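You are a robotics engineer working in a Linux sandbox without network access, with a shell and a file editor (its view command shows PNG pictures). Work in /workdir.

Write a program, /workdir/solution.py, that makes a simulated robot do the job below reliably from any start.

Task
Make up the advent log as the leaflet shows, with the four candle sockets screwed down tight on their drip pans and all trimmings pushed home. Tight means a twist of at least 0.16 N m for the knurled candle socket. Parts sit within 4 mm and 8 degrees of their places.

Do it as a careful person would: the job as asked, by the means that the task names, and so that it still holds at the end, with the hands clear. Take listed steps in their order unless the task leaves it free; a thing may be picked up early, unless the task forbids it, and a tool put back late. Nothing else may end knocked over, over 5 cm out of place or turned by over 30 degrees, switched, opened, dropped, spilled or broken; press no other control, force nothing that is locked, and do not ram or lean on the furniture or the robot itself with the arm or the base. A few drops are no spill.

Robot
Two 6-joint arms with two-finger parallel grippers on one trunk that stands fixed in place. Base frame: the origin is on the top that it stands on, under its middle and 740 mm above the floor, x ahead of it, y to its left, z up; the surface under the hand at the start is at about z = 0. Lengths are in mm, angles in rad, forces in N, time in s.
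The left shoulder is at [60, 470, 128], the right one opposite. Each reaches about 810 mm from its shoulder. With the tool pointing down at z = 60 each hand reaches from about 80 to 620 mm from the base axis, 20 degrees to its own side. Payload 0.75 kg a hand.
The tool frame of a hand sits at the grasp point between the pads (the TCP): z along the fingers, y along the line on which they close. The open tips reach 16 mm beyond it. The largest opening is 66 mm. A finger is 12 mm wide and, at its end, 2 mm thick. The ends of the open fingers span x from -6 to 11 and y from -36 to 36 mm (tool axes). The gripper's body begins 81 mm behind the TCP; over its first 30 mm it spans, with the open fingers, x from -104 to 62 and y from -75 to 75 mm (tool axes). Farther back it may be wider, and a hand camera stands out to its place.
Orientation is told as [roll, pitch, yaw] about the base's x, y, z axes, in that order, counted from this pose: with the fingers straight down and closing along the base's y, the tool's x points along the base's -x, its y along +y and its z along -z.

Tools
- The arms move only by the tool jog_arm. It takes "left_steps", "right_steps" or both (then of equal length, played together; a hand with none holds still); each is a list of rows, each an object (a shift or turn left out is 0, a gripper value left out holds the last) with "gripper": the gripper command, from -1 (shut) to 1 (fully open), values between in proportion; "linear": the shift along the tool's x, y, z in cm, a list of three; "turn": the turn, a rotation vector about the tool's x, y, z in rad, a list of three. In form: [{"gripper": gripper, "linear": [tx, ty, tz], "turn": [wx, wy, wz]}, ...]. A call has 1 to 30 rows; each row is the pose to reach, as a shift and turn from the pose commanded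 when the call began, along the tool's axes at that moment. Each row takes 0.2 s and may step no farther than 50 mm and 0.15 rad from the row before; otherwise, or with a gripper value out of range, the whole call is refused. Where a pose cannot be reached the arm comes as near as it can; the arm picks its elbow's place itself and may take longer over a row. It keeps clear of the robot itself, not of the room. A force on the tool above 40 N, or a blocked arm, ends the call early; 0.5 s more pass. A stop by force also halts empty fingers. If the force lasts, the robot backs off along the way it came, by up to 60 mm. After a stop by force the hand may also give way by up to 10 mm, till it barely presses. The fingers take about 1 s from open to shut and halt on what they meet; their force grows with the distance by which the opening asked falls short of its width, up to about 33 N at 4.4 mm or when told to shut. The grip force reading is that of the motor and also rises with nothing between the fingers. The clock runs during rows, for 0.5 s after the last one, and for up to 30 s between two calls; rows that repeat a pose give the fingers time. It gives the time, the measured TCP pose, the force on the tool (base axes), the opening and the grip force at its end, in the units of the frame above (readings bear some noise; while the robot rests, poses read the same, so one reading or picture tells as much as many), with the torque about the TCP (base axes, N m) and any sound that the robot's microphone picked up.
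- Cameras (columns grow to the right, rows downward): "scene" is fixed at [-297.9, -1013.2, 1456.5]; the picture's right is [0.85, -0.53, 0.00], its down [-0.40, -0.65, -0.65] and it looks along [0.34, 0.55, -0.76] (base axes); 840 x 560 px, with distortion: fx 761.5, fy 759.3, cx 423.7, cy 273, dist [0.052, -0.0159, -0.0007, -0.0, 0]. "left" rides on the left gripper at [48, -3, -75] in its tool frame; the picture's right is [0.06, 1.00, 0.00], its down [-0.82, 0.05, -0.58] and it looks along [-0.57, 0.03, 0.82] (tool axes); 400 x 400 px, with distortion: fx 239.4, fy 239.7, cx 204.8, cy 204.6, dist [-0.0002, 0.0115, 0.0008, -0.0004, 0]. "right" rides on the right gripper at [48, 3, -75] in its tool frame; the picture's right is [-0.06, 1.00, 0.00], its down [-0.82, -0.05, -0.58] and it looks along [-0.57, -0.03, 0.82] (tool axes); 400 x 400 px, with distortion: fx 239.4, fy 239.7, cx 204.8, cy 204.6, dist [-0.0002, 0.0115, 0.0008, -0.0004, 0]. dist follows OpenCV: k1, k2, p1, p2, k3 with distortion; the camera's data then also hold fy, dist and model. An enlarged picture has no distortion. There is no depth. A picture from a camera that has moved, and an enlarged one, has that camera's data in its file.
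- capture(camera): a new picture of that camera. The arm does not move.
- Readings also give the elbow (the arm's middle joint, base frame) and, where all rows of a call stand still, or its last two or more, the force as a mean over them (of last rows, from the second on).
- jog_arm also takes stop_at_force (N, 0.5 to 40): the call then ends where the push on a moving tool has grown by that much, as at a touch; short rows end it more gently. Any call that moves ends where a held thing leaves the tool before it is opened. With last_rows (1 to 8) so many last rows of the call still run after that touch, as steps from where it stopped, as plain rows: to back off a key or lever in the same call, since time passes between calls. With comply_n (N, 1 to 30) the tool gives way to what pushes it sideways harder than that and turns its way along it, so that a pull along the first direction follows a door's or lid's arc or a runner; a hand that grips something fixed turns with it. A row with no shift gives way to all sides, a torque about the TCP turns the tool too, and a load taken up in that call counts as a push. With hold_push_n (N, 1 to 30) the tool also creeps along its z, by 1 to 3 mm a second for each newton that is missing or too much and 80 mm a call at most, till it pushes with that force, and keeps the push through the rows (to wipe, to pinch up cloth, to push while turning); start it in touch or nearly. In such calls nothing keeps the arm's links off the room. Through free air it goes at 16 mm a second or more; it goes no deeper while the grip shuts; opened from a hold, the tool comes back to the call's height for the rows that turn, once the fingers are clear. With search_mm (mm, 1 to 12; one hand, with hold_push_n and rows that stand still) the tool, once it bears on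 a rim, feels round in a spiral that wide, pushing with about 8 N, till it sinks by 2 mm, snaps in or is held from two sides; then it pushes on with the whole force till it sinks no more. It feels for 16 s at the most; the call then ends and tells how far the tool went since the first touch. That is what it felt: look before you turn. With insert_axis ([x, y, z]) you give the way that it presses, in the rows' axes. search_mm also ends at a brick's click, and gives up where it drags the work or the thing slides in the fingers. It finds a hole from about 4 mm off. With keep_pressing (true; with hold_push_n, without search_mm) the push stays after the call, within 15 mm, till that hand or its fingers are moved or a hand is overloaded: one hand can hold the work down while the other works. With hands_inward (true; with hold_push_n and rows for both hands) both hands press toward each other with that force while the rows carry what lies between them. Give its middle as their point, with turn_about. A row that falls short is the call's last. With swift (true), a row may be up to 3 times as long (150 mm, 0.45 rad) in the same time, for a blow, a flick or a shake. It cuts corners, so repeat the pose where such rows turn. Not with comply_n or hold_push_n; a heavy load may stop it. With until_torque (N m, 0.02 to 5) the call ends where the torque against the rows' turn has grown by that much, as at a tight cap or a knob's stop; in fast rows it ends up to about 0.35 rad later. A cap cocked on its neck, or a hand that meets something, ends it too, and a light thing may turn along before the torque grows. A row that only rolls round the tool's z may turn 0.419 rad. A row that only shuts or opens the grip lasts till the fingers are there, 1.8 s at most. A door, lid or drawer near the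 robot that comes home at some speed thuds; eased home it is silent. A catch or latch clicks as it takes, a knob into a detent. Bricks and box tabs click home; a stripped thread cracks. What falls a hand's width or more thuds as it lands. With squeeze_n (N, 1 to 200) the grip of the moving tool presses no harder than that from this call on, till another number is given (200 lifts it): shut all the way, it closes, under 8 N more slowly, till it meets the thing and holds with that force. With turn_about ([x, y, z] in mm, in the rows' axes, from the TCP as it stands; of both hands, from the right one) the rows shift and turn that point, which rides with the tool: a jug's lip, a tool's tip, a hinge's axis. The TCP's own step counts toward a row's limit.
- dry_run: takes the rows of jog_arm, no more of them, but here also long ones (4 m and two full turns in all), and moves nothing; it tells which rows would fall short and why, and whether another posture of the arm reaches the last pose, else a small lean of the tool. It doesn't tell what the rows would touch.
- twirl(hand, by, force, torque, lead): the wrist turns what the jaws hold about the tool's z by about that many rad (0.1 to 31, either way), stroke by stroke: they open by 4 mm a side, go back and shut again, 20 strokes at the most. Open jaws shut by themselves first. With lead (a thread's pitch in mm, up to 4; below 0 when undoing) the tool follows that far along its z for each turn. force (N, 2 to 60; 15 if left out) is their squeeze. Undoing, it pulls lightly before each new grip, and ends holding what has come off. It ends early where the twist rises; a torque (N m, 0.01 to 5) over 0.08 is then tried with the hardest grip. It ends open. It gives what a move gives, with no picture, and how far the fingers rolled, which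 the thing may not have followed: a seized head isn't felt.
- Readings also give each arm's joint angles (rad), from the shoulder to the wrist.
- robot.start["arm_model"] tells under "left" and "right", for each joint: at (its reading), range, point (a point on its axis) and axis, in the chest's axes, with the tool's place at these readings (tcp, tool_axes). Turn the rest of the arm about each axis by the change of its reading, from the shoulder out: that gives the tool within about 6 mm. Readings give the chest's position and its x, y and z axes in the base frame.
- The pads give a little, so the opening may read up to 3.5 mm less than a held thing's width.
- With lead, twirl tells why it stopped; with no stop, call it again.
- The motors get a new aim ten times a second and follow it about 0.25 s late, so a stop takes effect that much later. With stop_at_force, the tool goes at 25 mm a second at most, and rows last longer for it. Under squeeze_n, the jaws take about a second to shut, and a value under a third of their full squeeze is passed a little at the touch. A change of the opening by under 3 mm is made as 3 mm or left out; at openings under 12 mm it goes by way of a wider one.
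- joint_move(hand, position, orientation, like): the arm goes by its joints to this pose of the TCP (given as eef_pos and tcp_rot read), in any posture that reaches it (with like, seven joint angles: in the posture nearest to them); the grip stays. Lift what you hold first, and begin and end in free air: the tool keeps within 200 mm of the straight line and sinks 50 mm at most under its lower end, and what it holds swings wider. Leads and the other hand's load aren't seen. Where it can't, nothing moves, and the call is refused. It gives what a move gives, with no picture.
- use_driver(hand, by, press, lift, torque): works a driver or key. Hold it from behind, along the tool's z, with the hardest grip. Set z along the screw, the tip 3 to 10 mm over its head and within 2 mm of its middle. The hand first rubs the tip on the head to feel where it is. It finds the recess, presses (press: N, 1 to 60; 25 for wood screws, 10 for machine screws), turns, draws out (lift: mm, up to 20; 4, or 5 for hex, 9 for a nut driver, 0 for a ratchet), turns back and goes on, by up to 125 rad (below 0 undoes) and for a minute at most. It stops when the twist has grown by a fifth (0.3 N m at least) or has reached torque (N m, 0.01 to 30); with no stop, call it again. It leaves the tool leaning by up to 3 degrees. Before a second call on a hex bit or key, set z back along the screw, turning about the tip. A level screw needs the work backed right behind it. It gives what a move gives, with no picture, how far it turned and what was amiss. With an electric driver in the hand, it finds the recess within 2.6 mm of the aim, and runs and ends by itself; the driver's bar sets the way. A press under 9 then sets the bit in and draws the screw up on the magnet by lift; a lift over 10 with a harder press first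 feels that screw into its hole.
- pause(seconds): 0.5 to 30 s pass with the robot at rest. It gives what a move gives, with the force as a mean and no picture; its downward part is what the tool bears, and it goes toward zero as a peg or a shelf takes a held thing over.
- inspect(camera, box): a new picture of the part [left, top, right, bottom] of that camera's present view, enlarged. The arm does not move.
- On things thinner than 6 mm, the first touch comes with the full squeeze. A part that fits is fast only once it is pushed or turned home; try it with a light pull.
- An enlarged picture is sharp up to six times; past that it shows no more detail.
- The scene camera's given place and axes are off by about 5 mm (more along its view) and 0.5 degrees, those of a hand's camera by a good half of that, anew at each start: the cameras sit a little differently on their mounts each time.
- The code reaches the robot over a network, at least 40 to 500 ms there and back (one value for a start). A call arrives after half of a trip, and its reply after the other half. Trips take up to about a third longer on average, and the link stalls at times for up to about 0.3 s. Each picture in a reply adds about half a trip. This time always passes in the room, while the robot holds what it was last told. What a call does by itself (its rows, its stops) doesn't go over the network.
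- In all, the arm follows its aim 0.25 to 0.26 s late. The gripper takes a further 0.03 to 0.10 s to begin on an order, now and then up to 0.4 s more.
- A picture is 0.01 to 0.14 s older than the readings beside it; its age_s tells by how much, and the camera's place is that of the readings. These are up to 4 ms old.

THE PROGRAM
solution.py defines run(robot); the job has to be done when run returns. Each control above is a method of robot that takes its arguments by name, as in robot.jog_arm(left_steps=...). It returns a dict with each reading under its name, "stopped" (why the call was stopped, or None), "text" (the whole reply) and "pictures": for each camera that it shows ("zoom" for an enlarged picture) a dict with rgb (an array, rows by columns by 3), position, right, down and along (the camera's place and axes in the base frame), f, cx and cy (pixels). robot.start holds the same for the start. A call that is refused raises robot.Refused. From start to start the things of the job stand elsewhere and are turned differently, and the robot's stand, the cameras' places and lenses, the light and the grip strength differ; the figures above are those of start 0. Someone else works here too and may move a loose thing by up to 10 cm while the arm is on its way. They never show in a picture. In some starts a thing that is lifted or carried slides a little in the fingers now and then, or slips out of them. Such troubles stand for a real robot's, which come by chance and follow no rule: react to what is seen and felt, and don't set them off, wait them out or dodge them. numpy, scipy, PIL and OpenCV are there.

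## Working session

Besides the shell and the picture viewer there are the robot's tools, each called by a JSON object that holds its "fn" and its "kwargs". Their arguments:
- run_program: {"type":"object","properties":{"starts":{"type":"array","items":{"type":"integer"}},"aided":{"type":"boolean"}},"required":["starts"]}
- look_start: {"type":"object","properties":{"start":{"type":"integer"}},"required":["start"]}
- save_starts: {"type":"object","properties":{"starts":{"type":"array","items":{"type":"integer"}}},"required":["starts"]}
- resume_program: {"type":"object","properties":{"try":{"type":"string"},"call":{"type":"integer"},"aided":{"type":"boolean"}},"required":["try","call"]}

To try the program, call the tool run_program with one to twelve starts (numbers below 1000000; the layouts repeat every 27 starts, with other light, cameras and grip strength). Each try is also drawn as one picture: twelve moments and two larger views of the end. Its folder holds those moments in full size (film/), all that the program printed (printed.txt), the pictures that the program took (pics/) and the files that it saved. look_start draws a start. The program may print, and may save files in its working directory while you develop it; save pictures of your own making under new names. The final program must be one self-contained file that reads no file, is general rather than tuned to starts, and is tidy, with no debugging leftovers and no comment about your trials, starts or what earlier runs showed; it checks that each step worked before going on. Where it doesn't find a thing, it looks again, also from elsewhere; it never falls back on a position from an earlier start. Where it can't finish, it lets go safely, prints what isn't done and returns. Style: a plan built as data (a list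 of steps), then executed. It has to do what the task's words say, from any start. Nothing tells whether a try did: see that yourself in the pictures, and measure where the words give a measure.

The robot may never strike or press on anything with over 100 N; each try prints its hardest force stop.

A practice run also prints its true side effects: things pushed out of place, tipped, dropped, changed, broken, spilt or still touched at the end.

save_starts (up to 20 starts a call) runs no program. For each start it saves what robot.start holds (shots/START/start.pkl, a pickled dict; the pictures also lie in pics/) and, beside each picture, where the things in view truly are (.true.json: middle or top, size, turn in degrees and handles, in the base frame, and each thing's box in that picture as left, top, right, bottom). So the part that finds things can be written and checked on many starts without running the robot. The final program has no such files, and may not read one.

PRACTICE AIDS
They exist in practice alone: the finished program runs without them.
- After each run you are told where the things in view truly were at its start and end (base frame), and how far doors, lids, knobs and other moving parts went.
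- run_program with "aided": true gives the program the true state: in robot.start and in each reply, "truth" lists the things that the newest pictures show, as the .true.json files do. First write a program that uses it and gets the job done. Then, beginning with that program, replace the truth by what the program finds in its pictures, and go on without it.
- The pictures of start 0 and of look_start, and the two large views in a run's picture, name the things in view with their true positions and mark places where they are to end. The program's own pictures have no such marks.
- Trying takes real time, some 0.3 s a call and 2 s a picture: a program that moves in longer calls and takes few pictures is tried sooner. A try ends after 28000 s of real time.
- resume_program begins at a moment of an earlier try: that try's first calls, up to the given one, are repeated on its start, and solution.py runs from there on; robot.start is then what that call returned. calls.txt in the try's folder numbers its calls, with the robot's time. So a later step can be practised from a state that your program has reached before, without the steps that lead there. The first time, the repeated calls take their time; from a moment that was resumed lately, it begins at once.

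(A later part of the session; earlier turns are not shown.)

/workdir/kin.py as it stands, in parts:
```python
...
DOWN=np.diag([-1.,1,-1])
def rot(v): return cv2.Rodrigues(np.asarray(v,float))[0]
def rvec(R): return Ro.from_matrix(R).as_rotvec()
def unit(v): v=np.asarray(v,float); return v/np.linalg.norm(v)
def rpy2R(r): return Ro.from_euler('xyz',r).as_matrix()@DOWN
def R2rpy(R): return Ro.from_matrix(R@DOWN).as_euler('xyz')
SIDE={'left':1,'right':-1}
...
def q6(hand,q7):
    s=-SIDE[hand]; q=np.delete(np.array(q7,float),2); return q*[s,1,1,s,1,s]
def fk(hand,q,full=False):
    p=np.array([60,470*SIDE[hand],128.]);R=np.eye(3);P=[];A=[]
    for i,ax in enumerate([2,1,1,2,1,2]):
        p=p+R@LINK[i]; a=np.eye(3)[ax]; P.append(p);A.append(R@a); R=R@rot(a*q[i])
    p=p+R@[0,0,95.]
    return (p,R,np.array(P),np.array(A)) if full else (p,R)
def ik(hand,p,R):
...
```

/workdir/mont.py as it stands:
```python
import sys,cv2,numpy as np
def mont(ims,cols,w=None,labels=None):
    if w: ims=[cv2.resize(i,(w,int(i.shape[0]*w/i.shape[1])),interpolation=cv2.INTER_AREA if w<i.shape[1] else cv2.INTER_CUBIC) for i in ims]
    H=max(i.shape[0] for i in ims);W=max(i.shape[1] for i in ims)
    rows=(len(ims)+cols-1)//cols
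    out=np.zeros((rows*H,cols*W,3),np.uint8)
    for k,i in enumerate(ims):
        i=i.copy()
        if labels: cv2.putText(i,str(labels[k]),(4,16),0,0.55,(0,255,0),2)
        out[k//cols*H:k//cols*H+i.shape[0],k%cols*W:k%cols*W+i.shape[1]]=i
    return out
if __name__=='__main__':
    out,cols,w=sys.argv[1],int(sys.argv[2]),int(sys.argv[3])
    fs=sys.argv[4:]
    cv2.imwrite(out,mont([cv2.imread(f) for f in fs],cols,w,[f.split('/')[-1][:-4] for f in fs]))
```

```bash
cd /workdir; cat > cal1.py <<'E'
from vis0 import *
from scipy.optimize import least_squares
H=np.array([[-50,-178],[-50,-100],[-50,0],[-50,100],[-50,178],[50,-100],[50,0],[50,100]],float)
def logpts(l,H=H):
    c,s=np.cos(l[2]),np.sin(l[2]);return np.c_[l[0]+c*H[:,0]-s*H[:,1],l[1]+s*H[:,0]+c*H[:,1],np.full(len(H),l[3])]
def pr(R,c,P):
    d=(P-c)@R;return d[:,:2]/d[:,2:]
def grav(h,q):
    p,R,P,A=fk(h,q,True)
    com=[(1,(P[1]+P[2])/2,.8),(2,P[2]*.5+P[3]*.5,.32),(3,(P[3]+P[4])/2,.41),(4,(P[4]+P[5])/2,.12),(5,P[5]+R[:,2]*0,.55)]
    t=np.zeros(6)
    for j,c,m in com:
        for i in range(j+1): t[i]+=A[i]@np.cross((c-P[i])/1000,[0,0,-9.81*m])
    return t
out=pickle.load(open('cal0.pkl','rb'))
for mode in ('off','off+g','off+g+fr','off+g+sc'):
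  for s,l0 in ((4,[382,55,0,32]),(0,[364,20,0,32])):
    obs=[o for o in out[s] if len(o['ids'])>=3]
    for o in obs:
        o['g']=grav(o['h'],o['q'])
        qc=ik(o['h'],np.array(o['cmd']['position']),rpy2R(o['cmd']['orientation']));o['e']=qc-o['q']
        o['pf'],o['Rf']=fk(o['h'],o['q'])
    def f(x,pri=True):
        P=logpts(l0+x[:4]*[1,1,.01,1]);res=[]
        for o in obs:
            y=x[4:].reshape(2,-1)[int(o['h']=='right')]
            dq=np.radians(y[:6])
            if 'g' in mode: dq=dq+np.radians(y[12:18])*o['g']
            if 'fr' in mode: dq=dq+y[18:24]*o['e']
            if 'sc' in mode: dq=dq+np.radians(y[18:24])*(o['q']-[0,.3,1.2,0,1.6,0])
            p,R=fk(o['h'],o['q']+dq)
            Rc=R@rot(np.radians(y[6:9]))@o['Rf'].T@o['R'];c=p+R@(y[9:12]+o['Rf'].T@(o['c']-o['pf']))
            res.append((pr(Rc,c,P[o['ids']])-o['n']).ravel()*240/.2)
        res=np.concatenate(res)
        if not pri: return res*.2
        return np.r_[res,x[:4]/[10,10,2,3],x[4:]/np.tile([3]*6+[.4]*3+[2]*3+[1]*6+[1]*6,2)]
    z=least_squares(f,np.zeros(52),loss='soft_l1')
    r=f(z.x,False)
    print(mode,s,'rms',r.std().round(2),np.median(abs(r)).round(2),'log',l0+z.x[:4]*[1,1,.01,1])
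    for y in z.x[4:].reshape(2,-1): print('   off',y[:6].round(2),'mount',y[6:12].round(2),'g',y[12:18].round(2),y[18:].round(2))
for o in obs: print(o['h'],np.degrees(o['e']).round(2),o['g'].round(2))
E
python3 cal1.py
```

```text
off 4 rms 0.35 0.21 log [369.626  56.912  -0.003  38.038]
   off [-0.89 -0.35 -0.35  1.11  1.44  4.78] mount [-0.27  0.71  0.03 -6.07 -0.67  5.89] g [ 0. -0.  0. -0. -0. -0.] [-0.  0.  0. -0. -0.  0.]
   off [ 0.43  0.38 -0.66 -1.99  3.6   0.  ] mount [-0.46  0.22 -0.01  4.31 -1.48 -0.24] g [0. 0. 0. 0. 0. 0.] [0. 0. 0. 0. 0. 0.]
off 0 rms 0.28 0.18 log [377.154  10.062   0.002  37.143]
   off [-0.58 -0.33 -0.02  1.24  0.13  1.98] mount [-0.1   0.08  0.06 -0.47  0.65 -3.09] g [-0. -0.  0.  0. -0. -0.] [ 0. -0. -0. -0.  0. -0.]
   off [ 1.32  0.36 -0.62 -3.28 -0.05 -3.16] mount [ 0.21  0.16 -0.05 -1.67 -3.23  0.84] g [0. 0. 0. 0. 0. 0.] [0. 0. 0. 0. 0. 0.]
off+g 4 rms 0.32 0.21 log [370.979  56.089  -0.006  36.404]
   off [-0.72  0.33 -1.12  1.04  0.72  5.06] mount [-0.3   0.56  0.04 -5.52 -0.3   1.81] g [ 0.   -0.03  0.35 -1.68 -2.26  0.  ] [ 0. -0. -0.  0. -0. -0.]
   off [ 0.31  0.72 -0.66 -2.01  3.67  0.02] mount [-0.55  0.17  0.01  4.45 -1.87  1.33] g [-0.   -0.04 -0.03  0.43  0.11  0.  ] [0. 0. 0. 0. 0. 0.]
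off+g 0 rms 0.26 0.15 log [377.656  11.385   0.003  36.281]
   off [-0.46 -0.39  0.79  1.25  0.16  2.02] mount [-0.01  0.04  0.02 -0.22  1.12 -2.19] g [-0.   -0.   -0.22  0.57  0.11  0.  ] [ 0. -0.  0. -0.  0. -0.]
   off [ 1.31  0.99 -1.63 -3.24 -0.07 -3.27] mount [ 0.23  0.17 -0.05 -1.86 -3.3   0.71] g [ 0.   -0.05  0.22 -0.33 -0.36  0.  ] [0. 0. 0. 0. 0. 0.]
off+g+fr 4 rms 0.3 0.18 log [370.639  55.741  -0.006  36.181]
   off [-0.83  0.25  0.02  1.08  0.52  4.97] mount [-0.2   0.57  0.02 -5.55  0.1   0.84] g [ 0.   -0.02  0.08 -1.75 -1.85 -0.  ] [-0.04 -0.03  0.03 -0.01  0.1  -0.23]
   off [ 0.33  0.45  1.02 -1.99  3.5   0.01] mount [-0.5   0.3   0.02  3.95 -1.79  2.11] g [ 0.   -0.04 -0.46  0.29  0.37 -0.  ] [ 0.03 -0.01 -0.07 -0.21 -0.08 -0.09]
off+g+fr 0 rms 0.25 0.13 log [378.101  11.802   0.005  35.761]
   off [-0.41 -0.3   0.78  1.25  0.13  1.99] mount [ 0.01  0.03  0.02 -0.26  1.23 -1.91] g [-0.   -0.02 -0.21  0.44  0.02 -0.  ] [-0.05 -0.   -0.04 -0.1  -0.04 -0.09]
   off [ 1.25  1.   -2.12 -3.21 -0.08 -3.47] mount [ 0.2   0.16 -0.02 -1.83 -3.41  1.  ] g [ 0.   -0.04  0.34 -0.61 -0.07 -0.  ] [ 0.06 -0.    0.03 -0.08  0.08  0.02]
off+g+sc 4 rms 0.29 0.2 log [370.621  56.551  -0.008  33.202]
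   off [-0.7  -0.3  -0.5   1.07  0.28  5.29] mount [-0.15  0.53  0.   -5.17  0.77  1.7 ] g [-0.    0.11  0.28 -0.31 -0.72 -0.  ] [ 0.03 -0.2   0.37  1.02  0.95  0.08]
   off [ 0.81  2.67 -0.06 -1.99  2.94  0.24] mount [-0.59  0.27  0.05  4.33 -1.86  1.46] g [-0.   -0.38 -0.    2.82  0.49 -0.  ] [-0.42  1.02 -0.28  1.21  0.17 -0.04]
off+g+sc 0 rms 0.26 0.15 log [377.643   9.951   0.001  36.101]
   off [-0.71 -0.09  0.11  1.27  0.16  2.03] mount [-0.01  0.05  0.01 -0.29  1.14 -2.36] g [-0.   -0.02 -0.08  0.07 -0.17  0.  ] [-0.16  0.01  0.03 -0.26 -0.02 -0.03]
   off [ 1.44  0.87 -0.54 -3.27 -0.29 -3.22] mount [ 0.17  0.14 -0.05 -1.36 -3.48  0.13] g [ 0.   -0.05  0.01  0.9   0.26 -0.  ] [-0.2  -0.08 -0.12  0.63  0.18  0.01]
left [-0.25  0.14 -0.99  0.11 -0.14 -0.24] [ 0.    5.02  3.26  0.   -0.01  0.  ]
left [ 0.02 -2.16  0.21 -0.05 -0.48 -0.29] [0.   5.09 3.37 0.04 0.12 0.  ]
left [-0.3  -0.   -1.2   0.29  0.49  0.21] [ 0.    6.19  3.28  0.   -0.01  0.  ]
left [ 0.18 -0.35 -0.67 -0.02  0.21 -0.39] [ 0.    6.2   3.2   0.   -0.02  0.  ]
left [ 0.03 -2.4   0.23  0.17 -0.21  0.18] [ 0.    5.41  3.26  0.   -0.03  0.  ]
left [-0.1  -1.97  0.06  0.23 -0.34 -0.08] [ 0.    4.28  3.35 -0.23  0.15  0.  ]
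left [ 0.35 -0.25 -0.91 -0.4   0.28  0.45] [ 0.    6.33  3.23 -0.   -0.01  0.  ]
left [ 0.38 -1.97  0.57 -0.71 -0.68  0.26] [0.   4.1  3.34 0.21 0.13 0.  ]
left [-0.15  0.01 -1.    0.29  0.51  0.08] [ 0.    4.78  3.28  0.   -0.01  0.  ]
left [-0.09 -0.19 -1.07 -0.26  0.42 -0.07] [ 0.    6.46  3.    0.05 -0.18  0.  ]
left [-0.22 -2.27  0.46  0.17 -0.62 -0.22] [ 0.    4.5   3.26  0.   -0.03  0.  ]
left [-0.25  0.06  0.05  0.34 -0.36  0.28] [ 0.    4.69  3.33 -0.1   0.04  0.  ]
left [ 0.05 -0.03 -0.96 -0.11  0.4   0.03] [ 0.    4.81  3.28 -0.   -0.01  0.  ]
left [-0.1  -0.26 -0.92 -0.22  0.29 -0.53] [ 0.    6.73  3.06  0.05 -0.12  0.  ]
left [-0.19 -2.4  -0.12  0.29 -0.14 -0.38] [ 0.    6.3   3.24  0.   -0.03  0.  ]
left [ 0.14 -2.02  0.37 -0.08 -0.51  0.17] [0.   3.86 3.26 0.11 0.07 0.  ]
right [-0.27 -2.53  0.06  0.24 -0.08  0.52] [ 0.    6.35  3.33 -0.14  0.07  0.  ]
right [ 0.16 -2.6   0.25 -0.17 -0.02 -0.28] [ 0.    6.14  3.27 -0.   -0.03  0.  ]
right [ 0.15 -0.29 -0.84 -0.02 -0.36 -0.04] [ 0.    6.53  3.27  0.   -0.02  0.  ]
right [-0.26 -2.62  0.34  0.11 -0.49 -0.42] [ 0.    6.33  3.25  0.   -0.03  0.  ]
right [ 0.29 -1.91  0.21 -0.41 -0.47  0.82] [ 0.    3.58  3.39 -0.01  0.37  0.  ]
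right [-0.22 -0.28 -0.91  0.    0.19 -0.48] [ 0.    6.61  3.27  0.   -0.01  0.  ]
right [ 0.16 -0.29 -0.98  0.11  0.16  0.49] [ 0.    7.25  3.15  0.   -0.01  0.  ]
right [ 0.17 -0.57 -0.18 -0.39 -0.57 -0.39] [0.   7.64 3.23 0.01 0.03 0.  ]
right [-0.14 -2.65  0.22  0.    0.34 -0.11] [ 0.    6.58  3.22 -0.   -0.02  0.  ]
right [ 0.24 -2.41  0.43 -0.47 -0.59 -0.13] [0.   5.02 3.27 0.13 0.09 0.  ]
right [-0.15 -0.19 -0.87  0.11  0.24  0.19] [ 0.    6.21  3.27  0.   -0.01  0.  ]
right [-0.07 -0.36 -0.8   0.17  0.06 -0.15] [ 0.    7.53  3.2  -0.01 -0.02  0.  ]
right [-0.16 -2.61  0.29 -0.17 -0.39 -0.22] [ 0.    6.07  3.23 -0.   -0.03  0.  ]
right [ 0.29 -1.04 -0.07 -0.64 -0.07  0.29] [0.   6.1  3.32 0.3  0.06 0.  ]
```

```bash
cd /workdir; cat >> kin.py <<'E'
def grav(h,q):
    p,R,P,A=fk(h,q,True)
    com=[(1,(P[1]+P[2])/2,.8),(2,P[2]*.5+P[3]*.5,.32),(3,(P[3]+P[4])/2,.41),(4,(P[4]+P[5])/2,.12),(5,P[5],.55)]
    t=np.zeros(6)
    for j,c,m in com:
        for i in range(j+1): t[i]+=A[i]@np.cross((c-P[i])/1000,[0,0,-9.81*m])
    return t
E
cat > solution.py <<'E'
import sys; sys.path.insert(0,'/workdir')
from kin import *
import pickle,time
def run(robot):
    rec=[];cmd={};T0=time.time()
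    def call(name,tag=None,**k):
        try: r=getattr(robot,name)(**k)
        except robot.Refused as e:
            print('refused',name,tag,e); return None
        r.pop('text');rec.append((name,k,r,tag,dict(cmd)))
        if r['stopped']: print(name,tag,r['stopped'])
        return r
    def jm(h,p,R):
        old=cmd.get(h);cmd[h]=(np.array(p,float),R)
        r=call('joint_move',hand=h,position=[float(x) for x in p],orientation=[float(x) for x in R2rpy(R)])
        if r is None: cmd[h]=old
        return r
    def jog(h,p,R,n=4,**k):
        p0,R0=cmd[h];d=R0.T@(p-p0)/10;w=rvec(R0.T@R);cmd[h]=(p,R)
        return call('jog_arm',**{h+'_steps':[dict(linear=list(d*t),turn=list(w*t),**k) for t in np.linspace(0,1,n+1)[1:]]})
    def lookat(c,t,up,ax=(0,0,1)):
        z=unit(np.array(t,float)-c);x=unit(np.array(up,float)-z*(z@up));R=np.stack([x,np.cross(z,x),z],1)@rot([0,.3,0])
        return np.array(c)-R@[48,0,-75],R
    park=lambda h:jm(h,[280,SIDE[h]*470,300],DOWN)
    park('left');park('right')
    rng=np.random.default_rng(int(robot.start['left_eef_pos'][0]*10))
    for h in ('left','right'):
        s=SIDE[h]
        for x,y,yaw in ((130,s*250,0),(250,s*330,0),(370,s*330,0),(450,s*360,-.0),(370,s*150,0),(250,s*100,0),(150,s*80,0),(330,s*60,-s*1.3),(330,s*300,s*1.5)):
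            R=rot([0,0,yaw])@DOWN
            if x>400: R=rot([0,-.25,0])@R
            if jm(h,[x,y,290],R) is None: continue
            call('capture','survey',camera=h)
            call('inspect','surveyL',camera=h,box=[0,0,210,210]);call('inspect','surveyR',camera=h,box=[190,0,400,210])
        jm(h,[180,s*130,150],rot([0,.3,0])@DOWN)
        for g in (1,0,-.7,1):
            call('jog_arm',**{h+'_steps':[{'gripper':g}]})
            call('capture','fing',camera=h)
            call('inspect','fingz',camera=h,box=[105,70,305,270])
        # friction
        for k in range(5):
            while True:
                az=rng.uniform(-1.2,.3)*s;r=rng.uniform(250,600);p=np.array([60+r*np.cos(az),470*s+r*np.sin(az),rng.uniform(200,260)])
                R=rot([0,0,az])@rot([0,-rng.uniform(0,.7),0])@rot([0,0,rng.uniform(-1.5,1.5)])@DOWN
                q=ik(h,p,R)
                if q is not None and 150<p[0]<400 and q[2]>.5: break
            if jm(h,p,R) is None: continue
            for j in range(5):
                dq=np.radians(rng.choice([-1,1],6)*rng.uniform(2,3.5,6))*(1 if j%2==0 else 0)
                jog(h,*fk(h,q+dq))
        park(h)
    # views of the right gripper from the left camera
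    jm('left',*lookat(np.array([230,260,260.]),[260,-50,260],[0,0,1.]))
    for yaw in (0,np.pi/2,-np.pi/2):
        jm('right',[260,-50,190],rot([0,0,yaw])@DOWN)
        call('capture','grip',camera='left');call('inspect','grip',camera='left',box=[100,0,310,210])
    pickle.dump(rec,open('rec.pkl','wb'));print('real',time.time()-T0)
E
```

```text
(no output)
```

{"fn": "run_program", "kwargs": {"starts": [1,2,3,5,6,7]}}

```text
start 1: the program ran to its end; ended at 154 s after 166 calls; force stops 0; side effects: none; picture: runs/006_start1/film.png
truly, at the start (base frame, mm): brass drip pan middle [262.0, 289.0, 24.0], turned -90.0 degrees; red advent candle middle [262.0, 413.0, 56.0], turned -90.0 degrees; brass drip pan middle [234.0, 482.0, 6.0], turned -118.0 degrees; red advent candle middle [330.0, 413.0, 56.0], turned -90.0 degrees; brass drip pan middle [185.0, 365.0, 6.0], turned 176.0 degrees; red advent candle middle [398.0, 413.0, 56.0], turned -90.0 degrees; brass drip pan middle [428.0, 289.0, 24.0], turned 18.0 degrees; red advent candle middle [466.0, 413.0, 56.0], turned -90.0 degrees; mini fir tree middle [466.0, -355.0, 54.0], turned -90.0 degrees; mini fir tree middle [398.0, -275.0, 54.0], turned -90.0 degrees; gold star pick middle [466.0, -275.0, 52.0], turned -90.0 degrees; pine cone pick middle [240.0, -60.0, 34.0], turned 88.0 degrees; pine cone pick middle [398.0, -355.0, 40.0], turned -90.0 degrees; pink bauble pick middle [244.0, -127.0, 11.0], turned -51.0 degrees; pink bauble pick middle [671.0, -304.0, 11.0], turned 19.0 degrees; poinsettia pick middle [593.0, -301.0, 25.0], turned -179.0 degrees
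truly, at the end (base frame, mm): brass drip pan middle [262.0, 289.0, 24.0], turned -90.0 degrees; red advent candle middle [262.0, 413.0, 56.0], turned -90.0 degrees; brass drip pan middle [234.0, 482.0, 6.0], turned -118.0 degrees; red advent candle middle [330.0, 413.0, 56.0], turned -90.0 degrees; brass drip pan middle [185.0, 365.0, 6.0], turned 176.0 degrees; red advent candle middle [398.0, 413.0, 56.0], turned -90.0 degrees; brass drip pan middle [428.0, 289.0, 24.0], turned 18.0 degrees; red advent candle middle [466.0, 413.0, 56.0], turned -90.0 degrees; mini fir tree middle [466.0, -355.0, 54.0], turned -90.0 degrees; mini fir tree middle [398.0, -275.0, 54.0], turned -90.0 degrees; gold star pick middle [466.0, -275.0, 52.0], turned -90.0 degrees; pine cone pick middle [240.0, -60.0, 34.0], turned 88.0 degrees; pine cone pick middle [398.0, -355.0, 40.0], turned -90.0 degrees; pink bauble pick middle [244.0, -127.0, 11.0], turned -51.0 degrees; pink bauble pick middle [671.0, -304.0, 11.0], turned 19.0 degrees; poinsettia pick middle [593.0, -301.0, 25.0], turned -179.0 degrees
refused joint_move None it found no way there; nothing moved
refused joint_move None it found no way there; nothing moved
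refused joint_move None it found no way there; nothing moved
real 123.33135771751404

start 2: the program ran to its end; ended at 201 s after 166 calls; force stops 0; side effects: none; picture: runs/006_start2/film.png
truly, at the start (base frame, mm): brass drip pan middle [262.0, 289.0, 24.0], turned -90.0 degrees; red advent candle middle [262.0, 413.0, 56.0], turned -90.0 degrees; brass drip pan middle [240.0, 98.0, 6.0], turned 128.0 degrees; red advent candle middle [330.0, 413.0, 56.0], turned -90.0 degrees; brass drip pan middle [552.0, 298.0, 6.0], turned 148.0 degrees; red advent candle middle [398.0, 413.0, 56.0], turned -90.0 degrees; brass drip pan middle [227.0, 199.0, 6.0], turned 65.0 degrees; red advent candle middle [466.0, 413.0, 56.0], turned -90.0 degrees; mini fir tree middle [456.0, -354.0, 54.0], turned -89.0 degrees; mini fir tree middle [387.0, -274.0, 54.0], turned -89.0 degrees; gold star pick middle [486.0, -192.0, 7.0], turned -29.0 degrees; pine cone pick middle [319.0, -275.0, 40.0], turned -89.0 degrees; pine cone pick middle [388.0, -354.0, 40.0], turned -89.0 degrees; pink bauble pick middle [202.0, -303.0, 11.0], turned -160.0 degrees; pink bauble pick middle [320.0, -355.0, 35.0], turned -89.0 degrees; poinsettia pick middle [591.0, -335.0, 25.0], turned 48.0 degrees
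truly, at the end (base frame, mm): brass drip pan middle [262.0, 289.0, 24.0], turned -90.0 degrees; red advent candle middle [262.0, 413.0, 56.0], turned -90.0 degrees; brass drip pan middle [240.0, 98.0, 6.0], turned 128.0 degrees; red advent candle middle [330.0, 413.0, 56.0], turned -90.0 degrees; brass drip pan middle [552.0, 298.0, 6.0], turned 148.0 degrees; red advent candle middle [398.0, 413.0, 56.0], turned -90.0 degrees; brass drip pan middle [227.0, 199.0, 6.0], turned 65.0 degrees; red advent candle middle [466.0, 413.0, 56.0], turned -90.0 degrees; mini fir tree middle [456.0, -354.0, 54.0], turned -89.0 degrees; mini fir tree middle [387.0, -274.0, 54.0], turned -89.0 degrees; gold star pick middle [486.0, -192.0, 7.0], turned -29.0 degrees; pine cone pick middle [319.0, -275.0, 40.0], turned -89.0 degrees; pine cone pick middle [388.0, -354.0, 40.0], turned -89.0 degrees; pink bauble pick middle [202.0, -303.0, 11.0], turned -160.0 degrees; pink bauble pick middle [320.0, -355.0, 35.0], turned -89.0 degrees; poinsettia pick middle [591.0, -335.0, 25.0], turned 48.0 degrees
refused joint_move None it found no way there; nothing moved
refused joint_move None it found no way there; nothing moved
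refused joint_move None it found no way there; nothing moved
real 146.40106534957886

start 3: the program ran to its end; ended at 204 s after 166 calls; force stops 0; side effects: none; picture: runs/006_start3/film.png
truly, at the start (base frame, mm): brass drip pan middle [257.0, 285.0, 24.0], turned -92.0 degrees; red advent candle middle [261.0, 409.0, 56.0], turned -92.0 degrees; brass drip pan middle [555.0, 311.0, 6.0], turned -116.0 degrees; red advent candle middle [329.0, 407.0, 56.0], turned -92.0 degrees; brass drip pan middle [393.0, 281.0, 24.0], turned -92.0 degrees; red advent candle middle [397.0, 405.0, 56.0], turned -92.0 degrees; brass drip pan middle [461.0, 278.0, 24.0], turned -92.0 degrees; red advent candle middle [465.0, 402.0, 56.0], turned -92.0 degrees; mini fir tree middle [564.0, -261.0, 14.0], turned 9.0 degrees; mini fir tree middle [181.0, -337.0, 14.0], turned -42.0 degrees; gold star pick middle [652.0, -306.0, 7.0], turned 153.0 degrees; pine cone pick middle [395.0, -226.0, 34.0], turned 168.0 degrees; pine cone pick middle [398.0, -355.0, 40.0], turned -90.0 degrees; pink bauble pick middle [238.0, -48.0, 11.0], turned 112.0 degrees; pink bauble pick middle [330.0, -355.0, 35.0], turned -90.0 degrees; poinsettia pick middle [262.0, -355.0, 31.0], turned -90.0 degrees
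truly, at the end (base frame, mm): brass drip pan middle [257.0, 285.0, 24.0], turned -92.0 degrees; red advent candle middle [261.0, 409.0, 56.0], turned -92.0 degrees; brass drip pan middle [555.0, 311.0, 6.0], turned -116.0 degrees; red advent candle middle [329.0, 407.0, 56.0], turned -92.0 degrees; brass drip pan middle [393.0, 281.0, 24.0], turned -92.0 degrees; red advent candle middle [397.0, 405.0, 56.0], turned -92.0 degrees; brass drip pan middle [461.0, 278.0, 24.0], turned -92.0 degrees; red advent candle middle [465.0, 402.0, 56.0], turned -92.0 degrees; mini fir tree middle [564.0, -261.0, 14.0], turned 9.0 degrees; mini fir tree middle [181.0, -337.0, 14.0], turned -42.0 degrees; gold star pick middle [652.0, -306.0, 7.0], turned 153.0 degrees; pine cone pick middle [395.0, -226.0, 34.0], turned 168.0 degrees; pine cone pick middle [398.0, -355.0, 40.0], turned -90.0 degrees; pink bauble pick middle [238.0, -48.0, 11.0], turned 112.0 degrees; pink bauble pick middle [330.0, -355.0, 35.0], turned -90.0 degrees; poinsettia pick middle [262.0, -355.0, 31.0], turned -90.0 degrees
refused joint_move None it found no way there; nothing moved
refused joint_move None it found no way there; nothing moved
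refused joint_move None it found no way there; nothing moved
real 151.73166751861572

start 5: the program ran to its end; ended at 153 s after 166 calls; force stops 0; side effects: none; picture: runs/006_start5/film.png
truly, at the start (base frame, mm): brass drip pan middle [262.0, 289.0, 24.0], turned -90.0 degrees; red advent candle middle [262.0, 413.0, 56.0], turned -90.0 degrees; brass drip pan middle [253.0, 43.0, 6.0], turned 180.0 degrees; red advent candle middle [330.0, 413.0, 56.0], turned -90.0 degrees; brass drip pan middle [212.0, 209.0, 6.0], turned 64.0 degrees; red advent candle middle [398.0, 413.0, 56.0], turned -90.0 degrees; brass drip pan middle [374.0, 272.0, 24.0], turned 79.0 degrees; red advent candle middle [466.0, 413.0, 56.0], turned -90.0 degrees; mini fir tree middle [490.0, -126.0, 14.0], turned -168.0 degrees; mini fir tree middle [385.0, -211.0, 14.0], turned 65.0 degrees; gold star pick middle [521.0, -241.0, 7.0], turned -158.0 degrees; pine cone pick middle [636.0, -296.0, 34.0], turned -24.0 degrees; pine cone pick middle [398.0, -355.0, 40.0], turned -90.0 degrees; pink bauble pick middle [195.0, -101.0, 11.0], turned 150.0 degrees; pink bauble pick middle [330.0, -355.0, 35.0], turned -90.0 degrees; poinsettia pick middle [197.0, -322.0, 25.0], turned 77.0 degrees
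truly, at the end (base frame, mm): brass drip pan middle [262.0, 289.0, 24.0], turned -90.0 degrees; red advent candle middle [262.0, 413.0, 56.0], turned -90.0 degrees; brass drip pan middle [253.0, 43.0, 6.0], turned 180.0 degrees; red advent candle middle [330.0, 413.0, 56.0], turned -90.0 degrees; brass drip pan middle [212.0, 209.0, 6.0], turned 64.0 degrees; red advent candle middle [398.0, 413.0, 56.0], turned -90.0 degrees; brass drip pan middle [374.0, 272.0, 24.0], turned 79.0 degrees; red advent candle middle [466.0, 413.0, 56.0], turned -90.0 degrees; mini fir tree middle [490.0, -126.0, 14.0], turned -168.0 degrees; mini fir tree middle [385.0, -211.0, 14.0], turned 65.0 degrees; gold star pick middle [521.0, -241.0, 7.0], turned -158.0 degrees; pine cone pick middle [636.0, -296.0, 34.0], turned -24.0 degrees; pine cone pick middle [398.0, -355.0, 40.0], turned -90.0 degrees; pink bauble pick middle [195.0, -101.0, 11.0], turned 150.0 degrees; pink bauble pick middle [330.0, -355.0, 35.0], turned -90.0 degrees; poinsettia pick middle [197.0, -322.0, 25.0], turned 77.0 degrees
refused joint_move None it found no way there; nothing moved
refused joint_move None it found no way there; nothing moved
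refused joint_move None it found no way there; nothing moved
real 123.81386351585388

start 6: the program ran to its end; ended at 153 s after 166 calls; force stops 0; side effects: none; picture: runs/006_start6/film.png
truly, at the start (base frame, mm): brass drip pan middle [262.0, 289.0, 24.0], turned -90.0 degrees; red advent candle middle [262.0, 413.0, 56.0], turned -90.0 degrees; brass drip pan middle [555.0, 275.0, 6.0], turned 117.0 degrees; red advent candle middle [330.0, 413.0, 56.0], turned -90.0 degrees; brass drip pan middle [420.0, 319.0, 24.0], turned 178.0 degrees; red advent candle middle [398.0, 413.0, 56.0], turned -90.0 degrees; brass drip pan middle [218.0, 147.0, 6.0], turned -157.0 degrees; red advent candle middle [466.0, 413.0, 56.0], turned -90.0 degrees; mini fir tree middle [552.0, -350.0, 14.0], turned -118.0 degrees; mini fir tree middle [495.0, -150.0, 14.0], turned 21.0 degrees; gold star pick middle [609.0, -263.0, 7.0], turned -79.0 degrees; pine cone pick middle [88.0, -323.0, 34.0], turned 29.0 degrees; pine cone pick middle [398.0, -355.0, 40.0], turned -90.0 degrees; pink bauble pick middle [226.0, -112.0, 11.0], turned 170.0 degrees; pink bauble pick middle [330.0, -355.0, 35.0], turned -90.0 degrees; poinsettia pick middle [262.0, -355.0, 31.0], turned -90.0 degrees
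truly, at the end (base frame, mm): brass drip pan middle [262.0, 289.0, 24.0], turned -90.0 degrees; red advent candle middle [262.0, 413.0, 56.0], turned -90.0 degrees; brass drip pan middle [555.0, 275.0, 6.0], turned 117.0 degrees; red advent candle middle [330.0, 413.0, 56.0], turned -90.0 degrees; brass drip pan middle [420.0, 319.0, 24.0], turned 178.0 degrees; red advent candle middle [398.0, 413.0, 56.0], turned -90.0 degrees; brass drip pan middle [218.0, 147.0, 6.0], turned -157.0 degrees; red advent candle middle [466.0, 413.0, 56.0], turned -90.0 degrees; mini fir tree middle [552.0, -350.0, 14.0], turned -118.0 degrees; mini fir tree middle [495.0, -150.0, 14.0], turned 21.0 degrees; gold star pick middle [609.0, -263.0, 7.0], turned -79.0 degrees; pine cone pick middle [88.0, -323.0, 34.0], turned 29.0 degrees; pine cone pick middle [398.0, -355.0, 40.0], turned -90.0 degrees; pink bauble pick middle [226.0, -112.0, 11.0], turned 170.0 degrees; pink bauble pick middle [330.0, -355.0, 35.0], turned -90.0 degrees; poinsettia pick middle [262.0, -355.0, 31.0], turned -90.0 degrees
refused joint_move None it found no way there; nothing moved
refused joint_move None it found no way there; nothing moved
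refused joint_move None it found no way there; nothing moved
real 121.2099027633667

start 7: the program ran to its end; ended at 156 s after 166 calls; force stops 0; side effects: none; picture: runs/006_start7/film.png
truly, at the start (base frame, mm): brass drip pan middle [262.0, 289.0, 24.0], turned -90.0 degrees; red advent candle middle [262.0, 413.0, 56.0], turned -90.0 degrees; brass drip pan middle [187.0, 368.0, 6.0], turned -150.0 degrees; red advent candle middle [330.0, 413.0, 56.0], turned -90.0 degrees; brass drip pan middle [551.0, 398.0, 6.0], turned 57.0 degrees; red advent candle middle [398.0, 413.0, 56.0], turned -90.0 degrees; brass drip pan middle [242.0, 195.0, 6.0], turned 179.0 degrees; mini fir tree middle [590.0, -397.0, 14.0], turned -132.0 degrees; mini fir tree middle [528.0, -169.0, 14.0], turned -162.0 degrees; gold star pick middle [563.0, -292.0, 7.0], turned -18.0 degrees; pine cone pick middle [222.0, 4.0, 34.0], turned -101.0 degrees; pine cone pick middle [398.0, -355.0, 40.0], turned -90.0 degrees; pink bauble pick middle [250.0, -98.0, 11.0], turned 129.0 degrees; pink bauble pick middle [640.0, -259.0, 11.0], turned 96.0 degrees; poinsettia pick middle [207.0, -321.0, 25.0], turned -67.0 degrees; knurled candle socket middle [180.0, 298.0, 14.0], turned -7.0 degrees
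truly, at the end (base frame, mm): brass drip pan middle [262.0, 289.0, 24.0], turned -90.0 degrees; red advent candle middle [262.0, 413.0, 56.0], turned -90.0 degrees; brass drip pan middle [187.0, 368.0, 6.0], turned -150.0 degrees; red advent candle middle [330.0, 413.0, 56.0], turned -90.0 degrees; brass drip pan middle [551.0, 398.0, 6.0], turned 57.0 degrees; red advent candle middle [398.0, 413.0, 56.0], turned -90.0 degrees; brass drip pan middle [242.0, 195.0, 6.0], turned 179.0 degrees; red advent candle middle [466.0, 413.0, 56.0], turned -90.0 degrees; mini fir tree middle [590.0, -397.0, 14.0], turned -132.0 degrees; mini fir tree middle [528.0, -169.0, 14.0], turned -162.0 degrees; gold star pick middle [563.0, -292.0, 7.0], turned -18.0 degrees; pine cone pick middle [222.0, 4.0, 34.0], turned -101.0 degrees; pine cone pick middle [398.0, -355.0, 40.0], turned -90.0 degrees; pink bauble pick middle [250.0, -98.0, 11.0], turned 129.0 degrees; pink bauble pick middle [640.0, -259.0, 11.0], turned 96.0 degrees; poinsettia pick middle [207.0, -321.0, 25.0], turned -67.0 degrees
refused joint_move None it found no way there; nothing moved
refused joint_move None it found no way there; nothing moved
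refused joint_move None it found no way there; nothing moved
real 126.44901037216187
```

```bash
cd /workdir; ls runs; cat runs/006*/printed.txt | cut -c1-200; du -sh runs; df -h . | tail -1
```

```text
002_start1
004_start4
005_start0
005_start4
006_start1
006_start2
006_start3
006_start5
006_start6
006_start7
refused joint_move None it found no way there; nothing moved
refused joint_move None it found no way there; nothing moved
refused joint_move None it found no way there; nothing moved
real 123.33135771751404
refused joint_move None it found no way there; nothing moved
refused joint_move None it found no way there; nothing moved
refused joint_move None it found no way there; nothing moved
real 146.40106534957886
refused joint_move None it found no way there; nothing moved
refused joint_move None it found no way there; nothing moved
refused joint_move None it found no way there; nothing moved
real 151.73166751861572
refused joint_move None it found no way there; nothing moved
refused joint_move None it found no way there; nothing moved
refused joint_move None it found no way there; nothing moved
real 123.81386351585388
refused joint_move None it found no way there; nothing moved
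refused joint_move None it found no way there; nothing moved
refused joint_move None it found no way there; nothing moved
real 121.2099027633667
refused joint_move None it found no way there; nothing moved
refused joint_move None it found no way there; nothing moved
refused joint_move None it found no way there; nothing moved
real 126.44901037216187
536M	runs
/dev/vda        252G  2.0G   80G   3% /
```

```bash
cd /workdir; cat > fr.py <<'E'
from kin import *
import pickle
for s in (1,2,3,5,6,7):
    rec=pickle.load(open(f'runs/006_start{s}/rec.pkl','rb'))
    if s==1:
        print([ (k['hand'][0],np.round(k['position'])) for n,k,r,t,c in rec if n=='joint_move'][-6:])
    for h in SIDE:
        D=[];last=None
        for n,k,r,t,c in rec:
            if h+'_joint angles' not in r: continue
            q=q6(h,r[h+'_joint angles'])
            if n=='jog_arm' and h+'_steps' in k and 'linear' in k[h+'_steps'][0] and last is not None:
                qc=ik(h,*c[h])
                if qc is not None: D.append(np.r_[np.degrees(qc-q),np.degrees(q-last),grav(h,q)])
            last=q
        D=np.array(D);o=f'{s} {h[0]} '
        for j in range(6):
            for sg in (1,-1):
                m=D[:,6+j]*sg>.4;e=D[m,j];g=D[m,12+j]
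                if j==1:
                    a=np.polyfit(g-5,e,1);o+=f'{a[1]:.2f}{a[0]:+.2f}g({(e-np.polyval(a,g-5)).std():.2f}) '
                else: o+=f'{e.mean():.2f}({e.std():.2f}) '
            o+='| '
        print(o)
E
python3 fr.py; python3 - <<'E'
import pickle,cv2,sys
sys.path.insert(0,'/workdir')
from mont import mont
rec=pickle.load(open('/workdir/runs/006_start1/rec.pkl','rb'))
ims=[list(r['pictures'].values())[0]['rgb'][...,::-1] for n,k,r,t,c in rec if t in('fingz',)][:3]+[list(r['pictures'].values())[0]['rgb'][...,::-1] for n,k,r,t,c in rec if t in('fing',)][2:3]+[list(r['pictures'].values())[0]['rgb'][...,::-1] for n,k,r,t,c in rec if t in('grip',)]
cv2.imwrite('/workdir/v/a.png',mont(ims,4))
ims=[list(r['pictures'].values())[0]['rgb'][...,::-1] for n,k,r,t,c in rec if t in('survey',)]
cv2.imwrite('/workdir/v/b.png',mont(ims,6,300))
E
```

```text
[('r', array([ 375., -177.,  223.])), ('r', array([311.,  44., 252.])), ('r', array([ 280., -470.,  300.])), ('r', array([260., -50., 190.])), ('r', array([260., -50., 190.])), ('r', array([260., -50., 190.]))]
1 l 0.15(0.10) -0.17(0.09) | -0.01-0.06g(0.06) -2.19-0.31g(0.12) | 0.11(0.08) -1.05(0.14) | 0.24(0.14) -0.10(0.16) | 0.27(0.12) -0.32(0.11) | 0.18(0.14) -0.34(0.16) | 
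1 r 0.18(0.09) -0.19(0.13) | -0.15-0.10g(0.14) -2.05-0.29g(0.08) | 0.01(0.12) -0.84(0.16) | 0.22(0.20) -0.08(0.14) | 0.25(0.18) -0.39(0.14) | 0.28(0.17) -0.16(0.25) | 
2 l -0.09(0.20) -0.34(0.21) | -0.23-0.14g(0.12) -1.81-0.23g(0.09) | -0.01(0.11) -0.91(0.13) | 0.45(0.22) -0.03(0.19) | 0.07(0.15) -0.32(0.12) | -0.01(0.16) -0.59(0.29) | 
2 r 0.12(0.11) -0.19(0.12) | -0.17-0.10g(0.15) -2.03-0.27g(0.22) | 0.03(0.29) -0.90(0.25) | 0.22(0.11) -0.22(0.21) | 0.34(0.22) -0.42(0.12) | 0.31(0.20) -0.24(0.17) | 
3 l 0.17(0.20) -0.14(0.23) | -0.10-0.09g(0.17) -2.30-0.31g(0.18) | 0.21(0.21) -0.88(0.14) | 0.17(0.24) -0.21(0.21) | 0.10(0.20) -0.30(0.17) | 0.14(0.19) -0.28(0.26) | 
3 r 0.25(0.19) -0.18(0.18) | -0.13-0.13g(0.08) -2.13-0.21g(0.11) | 0.09(0.15) -0.69(0.16) | 0.27(0.12) -0.25(0.20) | 0.25(0.18) -0.44(0.23) | 0.33(0.24) -0.12(0.23) | 
5 l 0.20(0.17) -0.22(0.14) | 0.01-0.01g(0.18) -2.33-0.38g(0.19) | 0.13(0.35) -0.85(0.38) | 0.16(0.17) -0.16(0.18) | 0.07(0.35) -0.33(0.31) | 0.03(0.21) -0.08(0.25) | 
5 r 0.18(0.19) -0.03(0.22) | -0.35-0.14g(0.13) -2.06-0.32g(0.13) | 0.03(0.28) -0.61(0.21) | 0.17(0.18) -0.05(0.17) | 0.03(0.17) -0.38(0.23) | 0.36(0.32) -0.07(0.23) | 
6 l 0.16(0.12) -0.17(0.10) | -0.02-0.05g(0.10) -2.14-0.31g(0.08) | 0.12(0.18) -0.92(0.10) | 0.14(0.09) -0.19(0.16) | 0.14(0.20) -0.41(0.10) | 0.07(0.23) -0.17(0.17) | 
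6 r 0.12(0.08) -0.20(0.11) | -0.11-0.07g(0.08) -2.13-0.29g(0.10) | 0.02(0.14) -0.76(0.12) | 0.19(0.17) -0.10(0.14) | 0.06(0.17) -0.36(0.18) | 0.06(0.14) -0.10(0.14) | 
7 l 0.02(0.20) -0.24(0.21) | -0.09-0.09g(0.13) -2.03-0.25g(0.21) | 0.16(0.21) -1.02(0.26) | 0.24(0.15) -0.09(0.30) | 0.27(0.19) -0.44(0.17) | 0.03(0.32) -0.39(0.32) | 
7 r 0.32(0.24) -0.10(0.18) | 0.04-0.04g(0.14) -2.12-0.28g(0.20) | 0.07(0.15) -0.80(0.21) | 0.18(0.18) -0.23(0.23) | 0.18(0.17) -0.43(0.20) | 0.43(0.32) -0.02(0.24) | 
```

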